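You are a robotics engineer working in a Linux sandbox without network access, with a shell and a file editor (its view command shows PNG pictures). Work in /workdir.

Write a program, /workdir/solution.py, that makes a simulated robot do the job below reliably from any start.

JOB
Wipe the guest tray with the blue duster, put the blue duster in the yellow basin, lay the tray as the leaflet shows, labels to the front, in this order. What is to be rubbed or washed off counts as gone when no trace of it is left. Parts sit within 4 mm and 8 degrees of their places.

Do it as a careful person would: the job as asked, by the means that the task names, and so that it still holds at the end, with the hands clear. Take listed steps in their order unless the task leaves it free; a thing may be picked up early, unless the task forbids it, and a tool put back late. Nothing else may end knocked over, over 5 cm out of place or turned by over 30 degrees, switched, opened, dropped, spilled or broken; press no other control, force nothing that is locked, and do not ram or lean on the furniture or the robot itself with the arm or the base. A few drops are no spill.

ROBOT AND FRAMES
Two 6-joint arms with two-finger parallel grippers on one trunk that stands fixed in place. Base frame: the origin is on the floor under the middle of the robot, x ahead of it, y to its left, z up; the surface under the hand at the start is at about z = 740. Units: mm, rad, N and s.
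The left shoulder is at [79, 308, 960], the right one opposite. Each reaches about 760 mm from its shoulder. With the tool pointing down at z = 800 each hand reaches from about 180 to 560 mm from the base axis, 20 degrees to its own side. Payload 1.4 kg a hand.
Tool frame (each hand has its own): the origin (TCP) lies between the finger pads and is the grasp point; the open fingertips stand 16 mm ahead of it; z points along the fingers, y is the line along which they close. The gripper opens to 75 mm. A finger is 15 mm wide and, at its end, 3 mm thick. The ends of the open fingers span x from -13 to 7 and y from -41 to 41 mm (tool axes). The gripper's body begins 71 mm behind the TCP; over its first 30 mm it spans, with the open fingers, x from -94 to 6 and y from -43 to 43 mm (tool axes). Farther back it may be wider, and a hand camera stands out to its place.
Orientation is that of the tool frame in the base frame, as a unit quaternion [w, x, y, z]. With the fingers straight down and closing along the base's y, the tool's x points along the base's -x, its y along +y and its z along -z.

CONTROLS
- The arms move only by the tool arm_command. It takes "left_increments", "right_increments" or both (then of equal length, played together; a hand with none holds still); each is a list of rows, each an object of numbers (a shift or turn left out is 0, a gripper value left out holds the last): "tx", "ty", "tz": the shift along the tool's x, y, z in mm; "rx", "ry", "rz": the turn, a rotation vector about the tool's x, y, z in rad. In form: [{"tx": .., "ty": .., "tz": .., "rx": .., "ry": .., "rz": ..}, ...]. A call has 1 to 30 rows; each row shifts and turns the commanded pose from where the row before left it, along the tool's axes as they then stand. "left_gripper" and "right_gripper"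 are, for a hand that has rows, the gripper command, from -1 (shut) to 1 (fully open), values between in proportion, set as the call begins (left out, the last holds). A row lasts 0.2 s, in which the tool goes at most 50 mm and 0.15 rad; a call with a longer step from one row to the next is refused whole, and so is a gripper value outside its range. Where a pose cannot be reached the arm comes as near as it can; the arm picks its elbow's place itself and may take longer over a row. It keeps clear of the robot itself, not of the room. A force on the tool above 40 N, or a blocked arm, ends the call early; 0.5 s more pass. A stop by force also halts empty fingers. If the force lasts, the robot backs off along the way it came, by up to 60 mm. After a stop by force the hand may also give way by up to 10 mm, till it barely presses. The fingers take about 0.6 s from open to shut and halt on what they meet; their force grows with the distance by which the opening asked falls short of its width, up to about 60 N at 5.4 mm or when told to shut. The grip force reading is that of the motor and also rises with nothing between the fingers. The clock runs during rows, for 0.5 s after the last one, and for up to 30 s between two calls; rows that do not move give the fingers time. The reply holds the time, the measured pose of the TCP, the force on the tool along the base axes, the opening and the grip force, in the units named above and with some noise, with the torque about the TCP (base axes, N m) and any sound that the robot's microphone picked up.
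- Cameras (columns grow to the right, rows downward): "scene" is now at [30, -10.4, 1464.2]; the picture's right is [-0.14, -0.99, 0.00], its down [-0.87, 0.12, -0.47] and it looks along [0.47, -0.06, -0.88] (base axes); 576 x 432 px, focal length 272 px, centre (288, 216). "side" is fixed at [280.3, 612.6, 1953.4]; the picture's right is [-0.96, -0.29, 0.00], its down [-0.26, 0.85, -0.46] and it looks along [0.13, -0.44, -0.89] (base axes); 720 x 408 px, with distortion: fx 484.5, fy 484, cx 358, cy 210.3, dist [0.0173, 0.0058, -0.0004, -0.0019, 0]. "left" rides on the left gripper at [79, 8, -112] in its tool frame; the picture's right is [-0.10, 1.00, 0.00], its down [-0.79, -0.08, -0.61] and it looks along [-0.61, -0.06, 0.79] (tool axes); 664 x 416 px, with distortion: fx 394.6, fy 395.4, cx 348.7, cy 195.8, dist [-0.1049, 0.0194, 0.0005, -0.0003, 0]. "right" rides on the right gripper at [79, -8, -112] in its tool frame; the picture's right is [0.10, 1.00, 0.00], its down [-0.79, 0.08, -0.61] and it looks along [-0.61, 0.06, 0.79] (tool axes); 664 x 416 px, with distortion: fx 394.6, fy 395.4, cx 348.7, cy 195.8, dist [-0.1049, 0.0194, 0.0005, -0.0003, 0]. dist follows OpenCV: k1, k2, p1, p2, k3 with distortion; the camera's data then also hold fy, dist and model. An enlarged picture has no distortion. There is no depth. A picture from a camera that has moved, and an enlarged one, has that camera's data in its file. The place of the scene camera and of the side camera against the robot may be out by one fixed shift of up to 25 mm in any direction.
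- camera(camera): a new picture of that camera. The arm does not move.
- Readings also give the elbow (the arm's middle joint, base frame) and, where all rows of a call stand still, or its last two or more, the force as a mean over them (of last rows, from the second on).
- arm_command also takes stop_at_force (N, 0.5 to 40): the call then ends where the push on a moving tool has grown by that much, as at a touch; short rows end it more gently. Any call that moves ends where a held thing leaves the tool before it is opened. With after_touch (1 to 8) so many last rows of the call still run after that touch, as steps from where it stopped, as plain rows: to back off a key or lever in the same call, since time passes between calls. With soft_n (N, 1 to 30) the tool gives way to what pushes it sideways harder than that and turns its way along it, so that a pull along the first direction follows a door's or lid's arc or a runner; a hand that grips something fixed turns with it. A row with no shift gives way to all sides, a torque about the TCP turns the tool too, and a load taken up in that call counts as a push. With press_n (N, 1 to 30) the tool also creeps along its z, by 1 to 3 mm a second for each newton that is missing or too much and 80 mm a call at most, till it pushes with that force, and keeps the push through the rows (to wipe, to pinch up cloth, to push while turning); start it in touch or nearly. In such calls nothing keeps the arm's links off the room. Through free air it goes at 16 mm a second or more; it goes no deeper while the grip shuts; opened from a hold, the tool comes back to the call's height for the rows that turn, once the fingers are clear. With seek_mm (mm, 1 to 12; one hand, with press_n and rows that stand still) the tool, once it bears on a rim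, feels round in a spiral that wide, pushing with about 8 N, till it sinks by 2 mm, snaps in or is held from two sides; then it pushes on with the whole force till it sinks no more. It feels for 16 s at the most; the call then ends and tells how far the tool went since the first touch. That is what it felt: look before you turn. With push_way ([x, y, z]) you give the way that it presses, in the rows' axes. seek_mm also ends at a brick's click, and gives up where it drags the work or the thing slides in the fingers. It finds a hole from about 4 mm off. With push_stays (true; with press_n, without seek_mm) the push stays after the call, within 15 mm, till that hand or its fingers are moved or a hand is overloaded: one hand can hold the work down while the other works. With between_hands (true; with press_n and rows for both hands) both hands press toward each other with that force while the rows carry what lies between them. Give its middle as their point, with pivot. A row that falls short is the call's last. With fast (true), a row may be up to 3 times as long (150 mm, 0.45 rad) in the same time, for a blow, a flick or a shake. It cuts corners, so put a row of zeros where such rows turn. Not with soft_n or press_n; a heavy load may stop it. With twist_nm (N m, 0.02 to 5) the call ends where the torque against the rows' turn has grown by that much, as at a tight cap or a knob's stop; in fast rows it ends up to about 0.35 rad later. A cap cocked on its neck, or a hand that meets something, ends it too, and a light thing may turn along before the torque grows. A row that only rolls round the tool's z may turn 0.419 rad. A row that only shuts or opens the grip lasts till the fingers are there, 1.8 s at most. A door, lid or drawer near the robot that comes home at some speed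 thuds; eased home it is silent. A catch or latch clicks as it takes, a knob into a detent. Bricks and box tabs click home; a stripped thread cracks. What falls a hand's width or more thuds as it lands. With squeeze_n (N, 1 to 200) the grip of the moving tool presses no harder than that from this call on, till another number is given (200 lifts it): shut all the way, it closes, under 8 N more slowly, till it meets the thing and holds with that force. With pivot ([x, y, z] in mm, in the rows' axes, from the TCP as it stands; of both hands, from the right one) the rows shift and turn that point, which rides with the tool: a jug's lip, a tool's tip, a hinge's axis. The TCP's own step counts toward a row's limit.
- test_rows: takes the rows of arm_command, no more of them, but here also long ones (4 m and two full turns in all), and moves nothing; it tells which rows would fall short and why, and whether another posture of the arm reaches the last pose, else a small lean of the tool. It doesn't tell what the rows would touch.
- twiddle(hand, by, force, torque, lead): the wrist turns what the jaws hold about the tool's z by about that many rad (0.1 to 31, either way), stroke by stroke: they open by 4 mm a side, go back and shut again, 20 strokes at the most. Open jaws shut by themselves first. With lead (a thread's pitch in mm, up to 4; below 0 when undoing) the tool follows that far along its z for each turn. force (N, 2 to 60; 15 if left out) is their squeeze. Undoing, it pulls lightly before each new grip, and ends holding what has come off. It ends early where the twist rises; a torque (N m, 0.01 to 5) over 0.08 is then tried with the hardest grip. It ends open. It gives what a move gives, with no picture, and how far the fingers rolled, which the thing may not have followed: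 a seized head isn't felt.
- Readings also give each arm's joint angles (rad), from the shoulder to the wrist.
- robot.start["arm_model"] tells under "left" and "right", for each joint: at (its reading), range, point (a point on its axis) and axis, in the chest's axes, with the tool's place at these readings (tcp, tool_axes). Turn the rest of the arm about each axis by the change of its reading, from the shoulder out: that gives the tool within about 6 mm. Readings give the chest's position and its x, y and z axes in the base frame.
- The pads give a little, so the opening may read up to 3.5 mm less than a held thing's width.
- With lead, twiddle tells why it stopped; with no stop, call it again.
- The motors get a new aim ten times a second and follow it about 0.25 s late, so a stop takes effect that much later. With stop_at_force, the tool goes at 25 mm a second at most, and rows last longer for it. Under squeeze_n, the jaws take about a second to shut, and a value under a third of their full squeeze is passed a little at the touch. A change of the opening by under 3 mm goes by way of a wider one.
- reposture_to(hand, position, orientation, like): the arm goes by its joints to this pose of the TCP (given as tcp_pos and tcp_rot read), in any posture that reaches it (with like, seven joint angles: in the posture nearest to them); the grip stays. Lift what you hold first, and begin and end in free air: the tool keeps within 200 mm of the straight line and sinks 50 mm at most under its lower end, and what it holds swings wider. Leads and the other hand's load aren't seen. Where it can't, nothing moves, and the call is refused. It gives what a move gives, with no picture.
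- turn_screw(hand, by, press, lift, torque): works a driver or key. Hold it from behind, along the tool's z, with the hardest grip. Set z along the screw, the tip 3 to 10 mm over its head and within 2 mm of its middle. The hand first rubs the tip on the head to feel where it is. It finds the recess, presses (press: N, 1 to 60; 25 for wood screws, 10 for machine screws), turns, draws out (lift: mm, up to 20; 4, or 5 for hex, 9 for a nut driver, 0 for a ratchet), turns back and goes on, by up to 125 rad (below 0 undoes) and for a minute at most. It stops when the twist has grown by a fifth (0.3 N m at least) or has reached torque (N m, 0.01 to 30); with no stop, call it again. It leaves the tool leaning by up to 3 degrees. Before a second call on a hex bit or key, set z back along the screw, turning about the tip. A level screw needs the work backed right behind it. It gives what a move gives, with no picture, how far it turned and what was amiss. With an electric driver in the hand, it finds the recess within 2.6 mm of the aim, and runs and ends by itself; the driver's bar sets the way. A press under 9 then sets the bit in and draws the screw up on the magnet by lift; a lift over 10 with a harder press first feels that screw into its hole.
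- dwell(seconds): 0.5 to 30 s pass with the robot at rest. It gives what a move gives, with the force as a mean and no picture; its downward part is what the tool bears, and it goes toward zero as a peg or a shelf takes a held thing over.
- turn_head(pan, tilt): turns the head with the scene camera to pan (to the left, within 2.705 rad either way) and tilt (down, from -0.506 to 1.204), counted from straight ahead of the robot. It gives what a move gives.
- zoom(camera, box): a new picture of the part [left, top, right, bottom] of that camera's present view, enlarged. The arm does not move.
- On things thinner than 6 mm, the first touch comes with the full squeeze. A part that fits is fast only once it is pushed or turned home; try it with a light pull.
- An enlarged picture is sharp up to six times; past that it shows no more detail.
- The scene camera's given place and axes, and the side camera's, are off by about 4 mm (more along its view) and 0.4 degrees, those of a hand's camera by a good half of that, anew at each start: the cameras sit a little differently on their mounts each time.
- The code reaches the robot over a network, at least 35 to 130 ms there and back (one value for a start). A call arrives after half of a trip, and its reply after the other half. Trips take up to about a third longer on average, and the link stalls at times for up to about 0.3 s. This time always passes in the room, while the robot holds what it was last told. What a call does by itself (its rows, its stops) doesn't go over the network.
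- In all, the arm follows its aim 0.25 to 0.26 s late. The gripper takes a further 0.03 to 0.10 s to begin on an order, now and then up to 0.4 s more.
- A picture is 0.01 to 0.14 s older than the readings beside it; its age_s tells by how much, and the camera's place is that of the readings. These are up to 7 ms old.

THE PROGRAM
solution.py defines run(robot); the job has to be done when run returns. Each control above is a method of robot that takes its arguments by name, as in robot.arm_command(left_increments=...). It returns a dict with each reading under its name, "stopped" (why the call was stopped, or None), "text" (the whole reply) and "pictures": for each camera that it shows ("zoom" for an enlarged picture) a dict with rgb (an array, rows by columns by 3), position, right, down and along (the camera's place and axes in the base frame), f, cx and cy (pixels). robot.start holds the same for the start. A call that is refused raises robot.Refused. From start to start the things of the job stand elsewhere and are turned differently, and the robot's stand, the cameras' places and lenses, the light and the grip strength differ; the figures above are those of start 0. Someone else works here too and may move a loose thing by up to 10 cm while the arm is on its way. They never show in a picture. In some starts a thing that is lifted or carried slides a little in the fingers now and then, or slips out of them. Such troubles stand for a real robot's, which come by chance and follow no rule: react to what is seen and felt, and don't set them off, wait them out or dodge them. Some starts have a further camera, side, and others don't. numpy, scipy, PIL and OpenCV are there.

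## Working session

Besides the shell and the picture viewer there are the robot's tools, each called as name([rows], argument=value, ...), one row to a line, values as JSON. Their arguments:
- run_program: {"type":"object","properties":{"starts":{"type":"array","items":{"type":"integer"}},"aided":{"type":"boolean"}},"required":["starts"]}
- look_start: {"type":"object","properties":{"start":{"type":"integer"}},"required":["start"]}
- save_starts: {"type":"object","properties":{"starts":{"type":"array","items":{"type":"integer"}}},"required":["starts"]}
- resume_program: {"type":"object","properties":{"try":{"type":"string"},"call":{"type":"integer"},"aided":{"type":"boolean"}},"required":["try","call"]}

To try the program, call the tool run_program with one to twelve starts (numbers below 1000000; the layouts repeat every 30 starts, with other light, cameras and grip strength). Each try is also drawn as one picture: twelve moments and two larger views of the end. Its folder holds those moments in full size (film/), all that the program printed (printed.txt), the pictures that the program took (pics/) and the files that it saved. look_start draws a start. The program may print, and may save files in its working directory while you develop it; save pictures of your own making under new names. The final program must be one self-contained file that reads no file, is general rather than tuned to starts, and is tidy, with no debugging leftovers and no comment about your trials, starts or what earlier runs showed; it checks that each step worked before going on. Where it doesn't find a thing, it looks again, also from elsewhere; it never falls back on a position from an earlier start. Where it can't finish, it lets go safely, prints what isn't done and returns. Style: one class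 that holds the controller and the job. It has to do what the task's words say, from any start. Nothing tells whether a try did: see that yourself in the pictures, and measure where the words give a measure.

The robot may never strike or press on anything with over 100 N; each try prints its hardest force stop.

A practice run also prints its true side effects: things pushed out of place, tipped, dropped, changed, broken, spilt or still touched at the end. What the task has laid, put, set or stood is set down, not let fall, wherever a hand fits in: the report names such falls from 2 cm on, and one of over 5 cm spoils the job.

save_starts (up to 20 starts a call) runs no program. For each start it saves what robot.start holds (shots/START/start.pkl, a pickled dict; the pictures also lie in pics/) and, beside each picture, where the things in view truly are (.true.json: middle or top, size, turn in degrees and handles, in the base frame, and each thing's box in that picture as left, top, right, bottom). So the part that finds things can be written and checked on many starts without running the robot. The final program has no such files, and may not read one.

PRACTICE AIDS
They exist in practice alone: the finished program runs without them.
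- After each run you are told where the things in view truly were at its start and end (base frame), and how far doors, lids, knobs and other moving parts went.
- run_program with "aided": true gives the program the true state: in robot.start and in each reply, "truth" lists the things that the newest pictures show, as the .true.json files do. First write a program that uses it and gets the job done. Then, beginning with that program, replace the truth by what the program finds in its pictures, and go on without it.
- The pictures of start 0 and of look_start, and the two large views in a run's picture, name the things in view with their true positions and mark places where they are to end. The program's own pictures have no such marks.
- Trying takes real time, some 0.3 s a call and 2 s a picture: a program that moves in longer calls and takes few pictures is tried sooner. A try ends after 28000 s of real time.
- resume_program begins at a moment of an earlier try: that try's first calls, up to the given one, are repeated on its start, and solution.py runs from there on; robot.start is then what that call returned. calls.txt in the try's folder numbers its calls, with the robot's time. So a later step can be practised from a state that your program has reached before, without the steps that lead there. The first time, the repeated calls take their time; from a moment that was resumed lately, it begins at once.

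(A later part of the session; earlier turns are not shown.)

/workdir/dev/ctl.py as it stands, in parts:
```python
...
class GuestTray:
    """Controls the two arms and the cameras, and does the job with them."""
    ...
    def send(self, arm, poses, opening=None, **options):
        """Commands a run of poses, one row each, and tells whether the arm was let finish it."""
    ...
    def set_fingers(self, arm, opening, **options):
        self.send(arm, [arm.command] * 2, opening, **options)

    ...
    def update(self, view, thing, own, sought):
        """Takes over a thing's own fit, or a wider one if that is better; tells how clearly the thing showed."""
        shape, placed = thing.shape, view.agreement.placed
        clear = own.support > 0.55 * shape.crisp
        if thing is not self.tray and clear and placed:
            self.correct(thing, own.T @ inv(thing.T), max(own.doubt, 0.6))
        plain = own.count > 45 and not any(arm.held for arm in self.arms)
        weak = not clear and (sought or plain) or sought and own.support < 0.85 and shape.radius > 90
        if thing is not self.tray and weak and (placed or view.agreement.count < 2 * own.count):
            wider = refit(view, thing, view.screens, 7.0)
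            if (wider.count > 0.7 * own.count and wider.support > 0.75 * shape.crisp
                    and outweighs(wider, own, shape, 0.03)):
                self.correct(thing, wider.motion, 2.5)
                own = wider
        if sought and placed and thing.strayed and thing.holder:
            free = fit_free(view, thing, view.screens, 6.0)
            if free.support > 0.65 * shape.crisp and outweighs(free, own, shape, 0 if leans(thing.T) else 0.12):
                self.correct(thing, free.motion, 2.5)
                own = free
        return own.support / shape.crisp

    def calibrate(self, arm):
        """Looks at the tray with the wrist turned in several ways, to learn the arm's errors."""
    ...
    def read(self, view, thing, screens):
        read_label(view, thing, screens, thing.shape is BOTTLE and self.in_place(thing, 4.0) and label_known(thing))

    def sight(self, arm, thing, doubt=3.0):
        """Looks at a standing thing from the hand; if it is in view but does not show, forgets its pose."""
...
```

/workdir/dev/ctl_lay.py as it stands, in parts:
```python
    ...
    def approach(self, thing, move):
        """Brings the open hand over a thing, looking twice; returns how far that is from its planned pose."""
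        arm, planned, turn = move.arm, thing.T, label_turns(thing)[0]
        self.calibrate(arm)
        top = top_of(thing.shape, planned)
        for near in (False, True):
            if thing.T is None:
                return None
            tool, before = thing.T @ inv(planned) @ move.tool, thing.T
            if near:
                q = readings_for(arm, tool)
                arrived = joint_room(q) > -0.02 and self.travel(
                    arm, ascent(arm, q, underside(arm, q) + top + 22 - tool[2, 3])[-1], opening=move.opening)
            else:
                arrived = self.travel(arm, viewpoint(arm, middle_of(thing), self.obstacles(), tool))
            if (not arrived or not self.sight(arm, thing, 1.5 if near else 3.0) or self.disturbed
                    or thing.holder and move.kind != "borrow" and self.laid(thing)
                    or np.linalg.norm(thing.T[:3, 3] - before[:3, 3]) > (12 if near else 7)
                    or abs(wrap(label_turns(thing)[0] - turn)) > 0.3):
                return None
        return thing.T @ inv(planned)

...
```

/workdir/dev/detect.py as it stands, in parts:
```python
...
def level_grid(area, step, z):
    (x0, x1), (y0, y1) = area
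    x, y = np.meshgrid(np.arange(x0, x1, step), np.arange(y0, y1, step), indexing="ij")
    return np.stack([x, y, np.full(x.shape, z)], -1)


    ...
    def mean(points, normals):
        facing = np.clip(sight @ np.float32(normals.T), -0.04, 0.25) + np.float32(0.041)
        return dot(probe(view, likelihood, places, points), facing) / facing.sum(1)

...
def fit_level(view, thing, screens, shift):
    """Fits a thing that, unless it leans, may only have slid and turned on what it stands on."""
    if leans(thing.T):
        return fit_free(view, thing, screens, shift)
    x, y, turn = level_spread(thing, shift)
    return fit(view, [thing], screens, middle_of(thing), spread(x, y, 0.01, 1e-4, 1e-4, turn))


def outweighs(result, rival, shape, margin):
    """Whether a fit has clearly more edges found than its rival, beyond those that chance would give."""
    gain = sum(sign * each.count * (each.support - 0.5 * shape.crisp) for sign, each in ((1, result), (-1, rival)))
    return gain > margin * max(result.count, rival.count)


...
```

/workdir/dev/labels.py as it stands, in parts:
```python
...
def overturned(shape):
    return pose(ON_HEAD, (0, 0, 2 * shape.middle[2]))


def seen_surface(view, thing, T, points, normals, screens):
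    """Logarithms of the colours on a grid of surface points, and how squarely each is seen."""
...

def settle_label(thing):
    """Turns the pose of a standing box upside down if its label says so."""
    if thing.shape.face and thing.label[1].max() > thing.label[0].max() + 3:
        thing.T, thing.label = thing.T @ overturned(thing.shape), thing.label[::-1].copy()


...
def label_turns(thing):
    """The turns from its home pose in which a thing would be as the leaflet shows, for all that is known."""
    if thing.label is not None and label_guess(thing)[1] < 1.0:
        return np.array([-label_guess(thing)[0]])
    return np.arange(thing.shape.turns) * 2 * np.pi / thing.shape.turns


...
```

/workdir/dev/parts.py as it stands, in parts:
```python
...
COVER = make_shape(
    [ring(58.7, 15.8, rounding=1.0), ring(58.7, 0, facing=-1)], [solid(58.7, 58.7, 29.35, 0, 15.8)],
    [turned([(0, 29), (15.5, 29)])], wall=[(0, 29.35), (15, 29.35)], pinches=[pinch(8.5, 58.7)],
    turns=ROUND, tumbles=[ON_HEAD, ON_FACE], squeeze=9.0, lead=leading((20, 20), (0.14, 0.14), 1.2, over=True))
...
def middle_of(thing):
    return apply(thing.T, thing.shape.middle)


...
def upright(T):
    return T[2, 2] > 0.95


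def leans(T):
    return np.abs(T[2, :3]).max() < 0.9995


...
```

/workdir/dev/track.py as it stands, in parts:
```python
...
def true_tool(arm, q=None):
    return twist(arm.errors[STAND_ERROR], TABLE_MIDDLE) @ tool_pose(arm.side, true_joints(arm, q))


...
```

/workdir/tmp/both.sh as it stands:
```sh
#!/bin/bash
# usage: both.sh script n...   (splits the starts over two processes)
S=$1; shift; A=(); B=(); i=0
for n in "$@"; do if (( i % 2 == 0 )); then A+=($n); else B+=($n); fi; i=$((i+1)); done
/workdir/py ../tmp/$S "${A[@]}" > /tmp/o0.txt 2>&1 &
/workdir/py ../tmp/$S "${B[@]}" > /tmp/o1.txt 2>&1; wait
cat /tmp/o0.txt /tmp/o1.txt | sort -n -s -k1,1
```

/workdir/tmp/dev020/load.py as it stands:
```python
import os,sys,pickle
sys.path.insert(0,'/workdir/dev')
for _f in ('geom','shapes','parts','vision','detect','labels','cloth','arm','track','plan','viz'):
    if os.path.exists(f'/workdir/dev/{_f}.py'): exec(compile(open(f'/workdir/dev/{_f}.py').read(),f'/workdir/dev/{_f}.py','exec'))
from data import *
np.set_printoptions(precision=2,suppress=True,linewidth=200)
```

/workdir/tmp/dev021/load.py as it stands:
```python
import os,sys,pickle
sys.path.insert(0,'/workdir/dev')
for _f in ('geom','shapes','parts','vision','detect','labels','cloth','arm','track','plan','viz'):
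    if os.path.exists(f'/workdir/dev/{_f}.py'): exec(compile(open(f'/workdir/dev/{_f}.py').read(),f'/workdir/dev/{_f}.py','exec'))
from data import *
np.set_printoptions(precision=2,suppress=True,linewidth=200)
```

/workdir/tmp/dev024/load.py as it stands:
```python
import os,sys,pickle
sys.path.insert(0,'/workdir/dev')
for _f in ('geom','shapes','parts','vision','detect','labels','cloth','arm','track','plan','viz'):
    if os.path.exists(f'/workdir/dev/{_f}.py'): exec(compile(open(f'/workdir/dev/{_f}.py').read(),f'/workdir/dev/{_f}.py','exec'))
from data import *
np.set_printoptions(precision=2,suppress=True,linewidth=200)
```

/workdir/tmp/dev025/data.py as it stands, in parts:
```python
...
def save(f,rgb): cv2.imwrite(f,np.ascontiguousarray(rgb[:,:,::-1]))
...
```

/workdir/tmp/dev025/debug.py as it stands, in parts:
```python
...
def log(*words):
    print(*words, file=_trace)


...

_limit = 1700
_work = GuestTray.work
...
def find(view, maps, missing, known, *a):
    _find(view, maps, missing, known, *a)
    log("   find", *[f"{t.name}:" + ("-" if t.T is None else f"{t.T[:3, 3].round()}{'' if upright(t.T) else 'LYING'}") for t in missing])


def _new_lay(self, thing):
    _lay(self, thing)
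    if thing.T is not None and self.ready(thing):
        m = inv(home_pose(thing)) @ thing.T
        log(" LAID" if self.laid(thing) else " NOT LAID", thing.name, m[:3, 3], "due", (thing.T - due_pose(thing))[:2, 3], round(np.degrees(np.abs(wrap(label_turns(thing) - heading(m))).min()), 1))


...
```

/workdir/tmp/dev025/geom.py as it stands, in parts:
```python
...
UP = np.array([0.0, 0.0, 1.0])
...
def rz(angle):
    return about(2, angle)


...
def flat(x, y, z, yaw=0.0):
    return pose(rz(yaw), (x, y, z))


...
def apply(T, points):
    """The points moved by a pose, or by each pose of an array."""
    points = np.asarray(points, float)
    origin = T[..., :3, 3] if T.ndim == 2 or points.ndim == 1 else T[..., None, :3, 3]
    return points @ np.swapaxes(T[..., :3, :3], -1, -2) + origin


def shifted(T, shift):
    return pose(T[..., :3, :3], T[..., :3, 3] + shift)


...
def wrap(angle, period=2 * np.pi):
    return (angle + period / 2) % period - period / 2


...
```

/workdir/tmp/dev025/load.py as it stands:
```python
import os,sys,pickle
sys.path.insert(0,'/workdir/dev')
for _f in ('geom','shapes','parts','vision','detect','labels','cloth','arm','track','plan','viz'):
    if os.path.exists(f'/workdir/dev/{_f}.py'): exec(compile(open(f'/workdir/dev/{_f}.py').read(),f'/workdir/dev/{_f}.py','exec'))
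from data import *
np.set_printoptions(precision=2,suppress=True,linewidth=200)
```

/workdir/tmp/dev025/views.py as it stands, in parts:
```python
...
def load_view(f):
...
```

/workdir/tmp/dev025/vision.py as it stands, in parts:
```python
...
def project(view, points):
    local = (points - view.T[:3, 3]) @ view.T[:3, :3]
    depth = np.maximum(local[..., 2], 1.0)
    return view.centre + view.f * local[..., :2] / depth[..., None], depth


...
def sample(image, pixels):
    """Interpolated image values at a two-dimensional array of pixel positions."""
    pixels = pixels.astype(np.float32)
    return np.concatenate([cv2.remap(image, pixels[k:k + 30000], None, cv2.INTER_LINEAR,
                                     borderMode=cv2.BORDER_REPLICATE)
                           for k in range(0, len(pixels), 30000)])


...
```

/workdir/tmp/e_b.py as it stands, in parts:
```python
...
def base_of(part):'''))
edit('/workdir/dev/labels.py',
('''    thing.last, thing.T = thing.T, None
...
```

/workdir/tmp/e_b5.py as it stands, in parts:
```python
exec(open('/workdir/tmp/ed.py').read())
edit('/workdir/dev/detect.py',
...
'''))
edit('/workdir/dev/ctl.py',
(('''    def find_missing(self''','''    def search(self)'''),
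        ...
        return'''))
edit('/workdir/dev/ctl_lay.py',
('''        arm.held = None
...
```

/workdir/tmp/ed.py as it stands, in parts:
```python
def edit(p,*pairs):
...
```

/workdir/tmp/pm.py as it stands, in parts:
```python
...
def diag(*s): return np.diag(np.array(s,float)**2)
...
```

```bash
cd /workdir && cat > tmp/cv.py <<'EOF'
from views import *
tiles=[]
for s in (37,38,42,43,46,49,50,52,60,59):
    fs=sorted(glob.glob(f'/workdir/runs/025_start{s}/v*_cover.jpg'))
    if not fs: continue
    v,W,m,st=load_view(fs[0]); n=' '.join(os.path.basename(fs[0])[:-4].split('_')[2:]); t=W[n]
    g=level_grid(((-36,36),(-36,36)),0.3,15.8)
    im=sample(v.rgb,project(v,apply(t.T,g.reshape(-1,3)).reshape(g.shape))[0]); tiles.append(im.astype(np.uint8))
    r=np.arange(10,28,0.5); a=np.arange(90)*np.pi/45
    P=np.stack([r[:,None]*np.cos(a),r[:,None]*np.sin(a),np.full((len(r),90),15.8)],-1)
    L=np.log(sample(v.rgb,project(v,apply(t.T,P.reshape(-1,3)).reshape(P.shape))[0])+4).mean(-1)
    pr=np.median(L,1); print(s,((pr-pr.max())*100).round().astype(int))
print(r)
while len(tiles)%5: tiles.append(tiles[0]*0)
save('/workdir/tmp/a.png',np.vstack([np.hstack(tiles[k:k+5]) for k in range(0,len(tiles),5)]))
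EOF
./py ../tmp/cv.py
```

```text
37 [ -2  -2  -2  -2  -2  -1  -1  -2  -2  -1  -1  -1  -1  -5  -8 -10  -9  -5  -2   0   0  -4 -10 -17 -20 -14  -7  -2  -1  -1  -2  -2  -1   0  -1  -3]
38 [ -3  -3  -3  -2  -2  -2  -2  -2  -2  -2  -2  -2  -2  -3  -6 -10  -9  -5  -2   0   0  -3  -8 -18 -22 -14  -7  -1  -1  -1  -1  -1   0   0  -1  -2]
42 [  0   0   0   0   0   0   0   0   0   0   0   0  -1  -2  -5  -7  -6  -3  -1  -1  -1  -4  -8 -13 -13  -9  -4  -1  -1  -1  -1  -1  -1  -1   0  -1]
43 [ -1  -1  -1  -1  -1  -1  -1  -1  -1  -1  -1  -1  -1  -2  -6 -10  -9  -4  -1  -1  -1  -2  -7 -17 -20 -11  -3  -1  -1  -1  -1  -1  -1  -1   0   0]
46 [ -2  -2  -2  -2  -2  -2  -2  -2  -2  -2  -2  -2  -2  -1  -7 -13 -12  -5  -1  -2  -2  -1  -7 -21 -27 -16  -3  -1  -2  -2  -2  -2  -3  -2  -2   0]
49 [ -2  -2  -2  -2  -2  -2  -1  -1  -2  -1  -1  -1  -1  -2  -6  -8  -7  -4  -2  -1  -1  -3  -8 -15 -15 -10  -4  -1  -1  -1   0   0   0   0   0   0]
50 [ -3  -2  -3  -3  -2  -2  -2  -2  -2  -3  -2  -3  -3  -1  -3 -17 -17  -4  -1  -3  -3  -1  -2 -18 -41 -22  -3   0  -3  -3  -2  -2  -2  -2  -2  -3]
52 [ -1  -1  -1  -1  -1  -1  -1  -1  -1  -1  -1  -1  -1  -1  -5 -10  -9  -3  -1  -1  -1  -1  -7 -17 -21 -11  -3  -1  -1  -1  -1  -1  -1  -1  -1   0]
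60 [ -2  -2  -2  -2  -2  -2  -2  -2  -2  -2  -2  -2  -2  -4  -7  -9  -8  -5  -3  -2  -2  -4  -9 -14 -15 -10  -5  -2  -1  -1  -1  -1  -1  -1   0   0]
59 [ -1  -1  -1  -1  -1  -1  -1  -1  -1  -1  -1  -1  -1  -2  -5  -7  -6  -4  -1  -1  -1  -3  -8 -14 -14  -9  -4  -1  -1  -1  -1  -1   0   0   0  -1]
[10.  10.5 11.  11.5 12.  12.5 13.  13.5 14.  14.5 15.  15.5 16.  16.5 17.  17.5 18.  18.5 19.  19.5 20.  20.5 21.  21.5 22.  22.5 23.  23.5 24.  24.5 25.  25.5 26.  26.5 27.  27.5]
```

View /workdir/tmp/a.png

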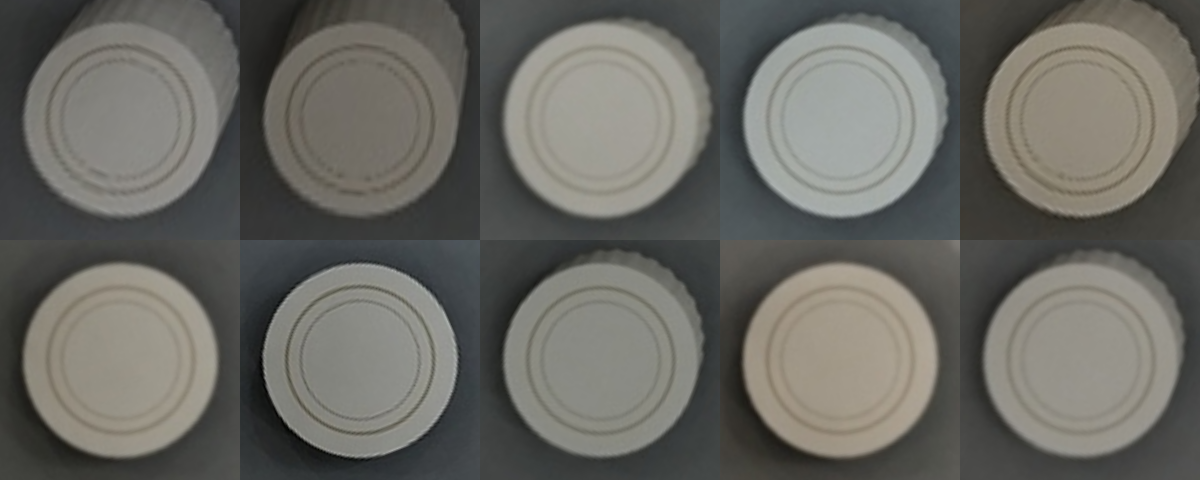

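```bash
cd /workdir && cat > tmp/e_d.py <<'EOF'
exec(open('/workdir/tmp/ed.py').read())
edit('/workdir/dev/labels.py',
('''def settle_label(thing):''','''def ring_depth(view, cover, T, screens):
    """How plainly the top of a cover at T shows its printed ring; not a number if it is out of sight."""
    points = np.arange(18.5, 25.6, 0.5)[:, None, None] * rz(np.arange(36) * np.pi / 18)[:, :, 0] + 15.8 * UP
    logs, facing = seen_surface(view, cover, T, points, np.broadcast_to(UP, points.shape), screens)
    light, shown = logs.mean(-1), facing.min(0) > 0.45
    depths = np.minimum(light[:5].max(0), light[-5:].max(0)) - light[4:-4].min(0)
    return np.median(depths[shown]) if shown.sum() > 17 else np.nan


def other_way_up(view, thing, screens):
    """Whether the picture shows that a hollow thing lies the other way up than is thought."""
    flipped = Record(shape=thing.shape, T=thing.T @ overturned(thing.shape))
    if thing.shape is COVER:
        return ring_depth(view, thing, thing.T, screens) < 0.05 or ring_depth(view, thing, flipped.T, screens) > 0.08
    others = [screen for screen in screens if screen is not thing]
    return thing.label is None and outweighs(*(fit_level(view, each, others, 1.5) for each in (flipped, thing)),
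                                             thing.shape, 0.02)


def settle_label(thing):'''))
edit('/workdir/dev/ctl.py',
('''                own = free
        return''','''                own = free
            if own.support > 0.55 * shape.crisp and other_way_up(view, thing, view.screens):
                thing.T = thing.T @ overturned(shape)
        return'''))
edit('/workdir/dev/ctl_lay.py',
('''                    or abs(wrap(label_turns(thing)[0] - turn)) > 0.3):''','''                    or thing.T[:3, 2] @ planned[:3, 2] < 0.98 or abs(wrap(label_turns(thing)[0] - turn)) > 0.3):'''))
EOF
python3 tmp/e_d.py; cat > tmp/cv2t.py <<'EOF'
from views import *
import collections
R=collections.defaultdict(list)
for s in map(int,sys.argv[1:]):
    for f in sorted(glob.glob(f'/workdir/runs/025_start{s}/v*.jpg')):
        n=' '.join(os.path.basename(f)[:-4].split('_')[2:])
        if not any(k in n for k in ('cover','coaster','dish','rack','stand','glass')): continue
        v,W,m,st=load_view(f)
        if m.get('held') or W[n].T is None or m['clarity'].get(n,0)<0.55: continue
        t=W[n]
        if t.shape is COVER:
            R['ring'].append(ring_depth(v,t,t.T,v.screens)); R['noring'].append(ring_depth(v,t,t.T@flat(0,0,0)@np.diag([.5,.5,1,1]),v.screens))
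        else:
            fl=Record(shape=t.shape,T=t.T@overturned(t.shape)); o=[x for x in v.screens if x is not t]
            a,b=(fit_level(v,e,o,1.5) for e in (fl,t))
            R[n.split()[-1]].append(sum(sg*e.count*(e.support-.5*t.shape.crisp) for sg,e in ((1,a),(-1,b)))/max(a.count,b.count,1))
for k,x in R.items(): print(k,len(x),np.isnan(x).sum(),np.nanpercentile(x,[0,5,25,50,75,95,100]).round(3).tolist())
EOF
tmp/both.sh cv2t.py 37 38 42 43 46 49 50 52 60 59 39 48
```

```text
rack 29 0 [-0.321, -0.289, -0.239, -0.208, -0.176, -0.136, -0.13]
stand 28 0 [-0.36, -0.332, -0.309, -0.28, -0.251, -0.233, -0.109]
dish 40 0 [-0.31, -0.297, -0.228, -0.186, -0.148, -0.121, -0.082]
coaster 37 0 [-0.27, -0.226, -0.181, -0.126, -0.104, -0.038, 0.073]
glass 48 0 [-0.418, -0.398, -0.326, -0.271, -0.22, -0.15, -0.138]
ring 43 1 [0.112, 0.123, 0.188, 0.248, 0.334, 0.415, 0.436]
noring 43 1 [0.0, 0.0, 0.0, 0.001, 0.002, 0.004, 0.006]
rack 26 0 [-0.307, -0.297, -0.27, -0.235, -0.208, -0.184, -0.174]
stand 31 0 [-0.363, -0.346, -0.334, -0.301, -0.277, -0.25, -0.244]
dish 30 0 [-0.34, -0.308, -0.216, -0.197, -0.154, -0.055, 0.023]
coaster 37 0 [-0.226, -0.208, -0.152, -0.128, -0.1, -0.057, -0.038]
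glass 46 0 [-0.399, -0.391, -0.303, -0.273, -0.215, -0.16, -0.146]
ring 42 4 [0.096, 0.139, 0.191, 0.238, 0.279, 0.323, 0.348]
noring 42 4 [0.0, 0.0, 0.001, 0.001, 0.002, 0.004, 0.005]
```

```bash
cd /workdir && python3 - <<'EOF'
exec(open('/workdir/tmp/ed.py').read())
edit('/workdir/dev/labels.py',("thing.shape, 0.02)","thing.shape, 0.04)"))
edit('/workdir/dev/debug.py',
('''    log("   find", *[f"{t.name}:" + ("-" if t.T is None else f"{t.T[:3, 3].round()}{'' if upright(t.T) else 'LYING'}") for t in missing])''',
'''    if missing:
        log("   find", *[f"{t.name}:" + ("-" if t.T is None else f"{middle_of(t).round()}{'' if t.T[2, 2] > 0.9999 else ('LEANS' if leans(t.T) else 'LYING') + str((100 * t.T[:3, 2]).round())}") for t in missing])'''),
('_limit = 1700','_limit = 2400'),
('''def _new_lay(self''','''_other = other_way_up


def other_way_up(view, thing, screens):
    r = _other(view, thing, screens)
    log("   strayed", thing.name, middle_of(thing).round(), (100 * thing.T[:3, 2]).round(), "FLIP" * bool(r))
    return r


def _new_lay(self'''))
EOF
cat > tmp/drop.py <<'EOF'

_limit = 1150
_follow, _dropped = GuestTray.follow, set()


def _dropping(self, arm, legs, speed=180.0, free=True, **options):
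    rng = np.random.default_rng(int(self.robot.clock * 1000))
    if (arm.held and arm.held.holder and len(legs) == 3 and speed == 180.0 and arm.held.name not in _dropped
            and len(legs[1]) > 3):
        _dropped.add(arm.held.name)
        if rng.random() < 0.45:
            k = int(rng.uniform(0.15, 1.0) * len(legs[1])) + 1
            _follow(self, arm, [legs[0], legs[1][:k]], speed, False)
            log("DROP", arm.held.name, (true_tool(arm) @ arm.grip)[:3, 3].round())
            T = arm.command
            self.send(arm, [shifted(T, rng.normal(0, 12, 3) * [1, 1, 0])] * 2, arm.gap + 10)
            self.set_fingers(arm, 0.0)
            return False
    return _follow(self, arm, legs, speed, free, **options)


GuestTray.follow = _dropping
EOF
cat tmp/nowipe.py; ./build.sh dev/debug.py; for n in 3 18 29 12 22; do python3 tmp/mock.py $n 0 ; done 2>&1 | cut -c1-400
```

```text
GuestTray.wipe = lambda self: True
3152 solution.py
Done: tray wiped, duster in the basin, tray laid.
3 t 888 cpu 16 21211111212121121 carton rack:hook/l99 soap dish:set aside/l12 conditioner:set aside/l8 shampoo:set aside/l4 soap:set aside/l7 back cover:set aside/r8 Done: tray wiped, duster in the basin, tray laid.
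18 t 720 cpu 9 11111121111111211 shower cap:set aside/l3 front glass:set aside/r7 Done: tray wiped, duster in the basin, tray laid.
29 t 1161 cpu 14 11111221111111111 vanity kit:set aside/l5 shower cap:set aside/l3 Done: tray wiped, duster in the basin, tray laid.
12 t 1163 cpu 13 11111111111111111 Done: tray wiped, duster in the basin, tray laid.
22 t 1222 cpu 14 11111121211111111 shower cap:set aside/l5 conditioner:set aside/l5 
```

```bash
cd /workdir && (for n in 1 5 7; do python3 tmp/mock.py $n 0.1 ; echo; done > tmp/m1.txt 2>&1 &  for n in 2 9 18; do python3 tmp/mock.py $n 0.1 ; echo; done > tmp/m2.txt 2>&1; wait); cut -c1-300 tmp/m1.txt tmp/m2.txt; cat tmp/det.py | head -40
```

```text
Done: tray wiped, duster in the basin, tray laid.
1 t 1148 cpu 29 22111324112111236 front coaster:lay/r7 dental kit:set aside/l4 shampoo:set aside/l5 front glass:set aside/l4 back cover:set aside/r9 front cover:set aside/r113 front cover:set aside/r9 front cover:set aside/r10 
Done: tray wiped, duster in the basin, tray laid.
5 t 1038 cpu 24 31111222211122123 vanity kit:set aside/l3 shower cap:set aside/l3 dental kit:set aside/l5 conditioner:set aside/l4 shampoo:lay/l13 soap:set aside/l6 back glass:set aside/r6 back cover:set aside/r6 front cover:set aside/r9 
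Done: tray wiped, duster in the basin, tray laid.
7 t 1668 cpu 41 510111454324231144 front coaster:lay/r10 vanity kit:set aside/r5 shower cap:set aside/l4 shower cap:set aside/l4 vanity kit:set aside/r6 dental kit:set aside/l4 shower cap:set aside/r3 soap:set aside/l6 conditioner:set aside/r4 conditioner:set aside/l3 shower gel:set aside/l4 shower 
Done: tray wiped, duster in the basin, tray laid.
2 t 1073 cpu 20 71111322111222141 carton rack:hook/l99 carton rack:set aside/l10 back cover:set aside/r10 back cover:set aside/r118 back cover:set aside/r8 vanity kit:set aside/l4 shower cap:set aside/l3 dental kit:set aside/l3 
Done: tray wiped, duster in the basin, tray laid.
9 t 1047 cpu 18 51111234131121132 dental kit:set aside/l5 soap:set aside/l5 back cover:set aside/r6 front cover:set aside/r6 vanity kit:set aside/l4 shower cap:set aside/l3 dental kit:set aside/l3 
Done: tray wiped, duster in the basin, tray laid.
18 t 1262 cpu 35 29111121222223263 bottle stand:lay/l7 bottle stand:lay/l7 bottle stand:lay/l7 shower cap:set aside/l3 front glass:set aside/r7 conditioner:set aside/l5 shower gel:set aside/l5 body lotion:set aside/l3 shampoo:set aside/l3 back cover:set aside/r112 back cover:set aside/r112 back cove
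from load import *
NAME={'guest tray':'tray','teak bottle stand':'bottle stand','teak carton rack':'carton rack','dental kit carton':'dental kit','vanity kit carton':'vanity kit','shower cap carton':'shower cap','grey soap dish':'soap dish','wrapped guest soap':'soap','teak coaster':'coaster','tooth glass':'glass','shampoo miniature':'shampoo','conditioner miniature':'conditioner','shower gel miniature':'shower gel','body lotion miniature':'body lotion','basin':'basin'}
def survey(s):
    m=mosaic(s); v=make_view(m,shifted(given_pose(m),[0,0,0])); W=make_things(); t0=time.time()
    maps=colour_maps(v); find_tray(v,maps,W['tray']); t1=time.time()
    known=lambda:[t for t in W.values() if t.T is not None]
    find_leaflet(v,W['leaflet']); find(v,maps,[W['basin']],known()); t2=time.time()
    find(v,maps,[t for t in W.values() if t.T is None and t.name not in ('leaflet','duster')],known()); t3=time.time()
    return v,W,(t1-t0,t2-t1,t3-t2)
def compare(s,W):
    A=[];B=[];N=[];Y=[]
    for n,t in truth(s).items():
        if n not in NAME: continue
        c=np.array(t.get('centre',t.get('top'))[:2]); C=[o for o in W.values() if (o.name==NAME[n] or NAME[n] in('coaster','glass') and NAME[n] in o.name) and o.T is not None]
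        if not C: continue
        o=min(C,key=lambda o:np.linalg.norm(o.T[:2,3]-c)); A.append(o.T[:2,3]);B.append(c);N.append(o.name);Y.append(0 if o.shape.turns==ROUND else np.degrees(wrap(heading(o.T)-np.radians(t['yaw']),np.pi)))
    A=np.array(A);B=np.array(B); d=B-A; ok=np.linalg.norm(d-np.median(d,0),axis=1)<12
    a=A-A[ok].mean(0); b=B-B[ok].mean(0); z=((b[ok]@[1,1j])*np.conj(a[ok]@[1,1j])).sum(); e=np.abs((b@[1,1j])-(a@[1,1j])*z/abs(z))
    return 'shift %s scale %.4f rms %.1f'%(np.median(d,0).round(),abs(z)/(a[ok]**2).sum(),np.sqrt((e[ok]**2).mean())),[(n,round(x,1),round(y)) for n,x,y in zip(N,e.tolist(),Y) if x>2.5 or abs(y)>2.5]
if __name__=='__main__':
  for s in map(int,sys.argv[1:]):
    v,W,t=survey(s); print(s,round(sum(t)),'missing',[o.name for o in W.values() if o.T is None and o.name!='duster'],*compare(s,W),flush=True)
    pickle.dump((v.T,{n:(o.T,getattr(o,'info',None)) for n,o in W.items()}),open(f'/workdir/tmp/w{s}.pkl','wb'))
```

```bash
cd /workdir && tmp/both.sh det.py $(seq 0 29) 2>&1 | cut -c1-170 | sort -n
```

```text
                                                                                    ^^^^
                                                                                    ^^^^
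          ~~~~~~^^^
          ~~~~~~^^^
    m=mosaic(s); v=make_view(m,shifted(given_pose(m),[0,0,0])); W=make_things(); t0=time.time()
    m=mosaic(s); v=make_view(m,shifted(given_pose(m),[0,0,0])); W=make_things(); t0=time.time()
    v,W,t=survey(s); print(s,round(sum(t)),'missing',[o.name for o in W.values() if o.T is None and o.name!='duster'],*compare(s,W),flush=True)
    v,W,t=survey(s); print(s,round(sum(t)),'missing',[o.name for o in W.values() if o.T is None and o.name!='duster'],*compare(s,W),flush=True)
  File "/workdir/dev/../tmp/det.py", line 22, in <module>
  File "/workdir/dev/../tmp/det.py", line 22, in <module>
  File "/workdir/dev/../tmp/det.py", line 4, in survey
  File "/workdir/dev/../tmp/det.py", line 4, in survey
NameError: name 'time' is not defined. Did you forget to import 'time'?
NameError: name 'time' is not defined. Did you forget to import 'time'?
Traceback (most recent call last):
Traceback (most recent call last):
```

```bash
cd /workdir && sed -i '1a import time' tmp/det.py && tmp/both.sh det.py $(seq 0 29) 2>&1 | cut -c1-170 | sort -n
```

```text
0 3 missing [] shift [3. 0.] scale 0.9998 rms 0.3 []
1 3 missing [] shift [5. 2.] scale 1.0007 rms 1.2 [('soap dish', 4.1, 0)]
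2 3 missing [] shift [8. 5.] scale 1.0004 rms 0.5 []
3 4 missing [] shift [-4. -4.] scale 1.0005 rms 0.7 []
4 3 missing [] shift [-1. -4.] scale 0.9998 rms 0.4 []
5 3 missing [] shift [-2.  4.] scale 1.0003 rms 0.4 []
6 3 missing [] shift [2. 9.] scale 0.9999 rms 0.5 []
7 4 missing [] shift [-5.  4.] scale 0.9998 rms 0.4 []
8 4 missing [] shift [-4. -9.] scale 1.0005 rms 0.6 []
9 4 missing [] shift [ 1. -1.] scale 1.0007 rms 0.5 []
10 3 missing [] shift [4. 3.] scale 1.0002 rms 0.4 []
11 3 missing [] shift [-3.  4.] scale 1.0014 rms 1.0 [('soap dish', 3.2, 0)]
12 4 missing ['shampoo'] shift [-2.  7.] scale 1.0010 rms 1.0 [('soap dish', 3.3, 0)]
13 3 missing [] shift [-4. -6.] scale 1.0002 rms 0.4 []
14 4 missing [] shift [8. 7.] scale 1.0007 rms 0.6 []
15 3 missing [] shift [8. 4.] scale 1.0008 rms 0.5 []
16 4 missing [] shift [ 1. -4.] scale 1.0007 rms 1.0 [('soap dish', 3.3, 1)]
17 4 missing [] shift [-1. -5.] scale 1.0006 rms 0.6 []
18 3 missing [] shift [2. 5.] scale 1.0003 rms 0.5 []
19 4 missing [] shift [ 0. -4.] scale 1.0008 rms 1.0 [('soap dish', 3.3, 1)]
20 3 missing [] shift [5. 6.] scale 1.0001 rms 0.3 []
21 3 missing [] shift [6. 4.] scale 1.0007 rms 1.1 [('soap dish', 3.4, 0)]
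22 3 missing ['shampoo', 'body lotion'] shift [3. 2.] scale 1.0002 rms 0.5 []
23 3 missing [] shift [-4.  0.] scale 1.0000 rms 0.5 []
24 3 missing [] shift [ 0. -6.] scale 0.9998 rms 0.5 []
25 3 missing [] shift [-4. -2.] scale 1.0014 rms 0.9 [('soap dish', 2.9, 0)]
26 3 missing [] shift [  2. -10.] scale 1.0000 rms 0.4 []
27 4 missing [] shift [4. 2.] scale 1.0005 rms 0.9 [('soap dish', 2.9, 0)]
28 4 missing [] shift [-9. -7.] scale 1.0013 rms 0.7 []
29 4 missing ['dental kit', 'conditioner'] shift [-0.  5.] scale 1.0000 rms 0.5 []
```

```bash
cd /workdir && sed -i 's/_limit = 1150/_limit = 1250/' tmp/drop.py && ./build.sh dev/debug.py tmp/nowipe.py tmp/drop.py && rm -rf tmp/dev027 && cp -r dev tmp/dev027; df -h /workdir | tail -1
```

```text
3177 solution.py
/dev/vda        252G   11G   71G  14% /
```

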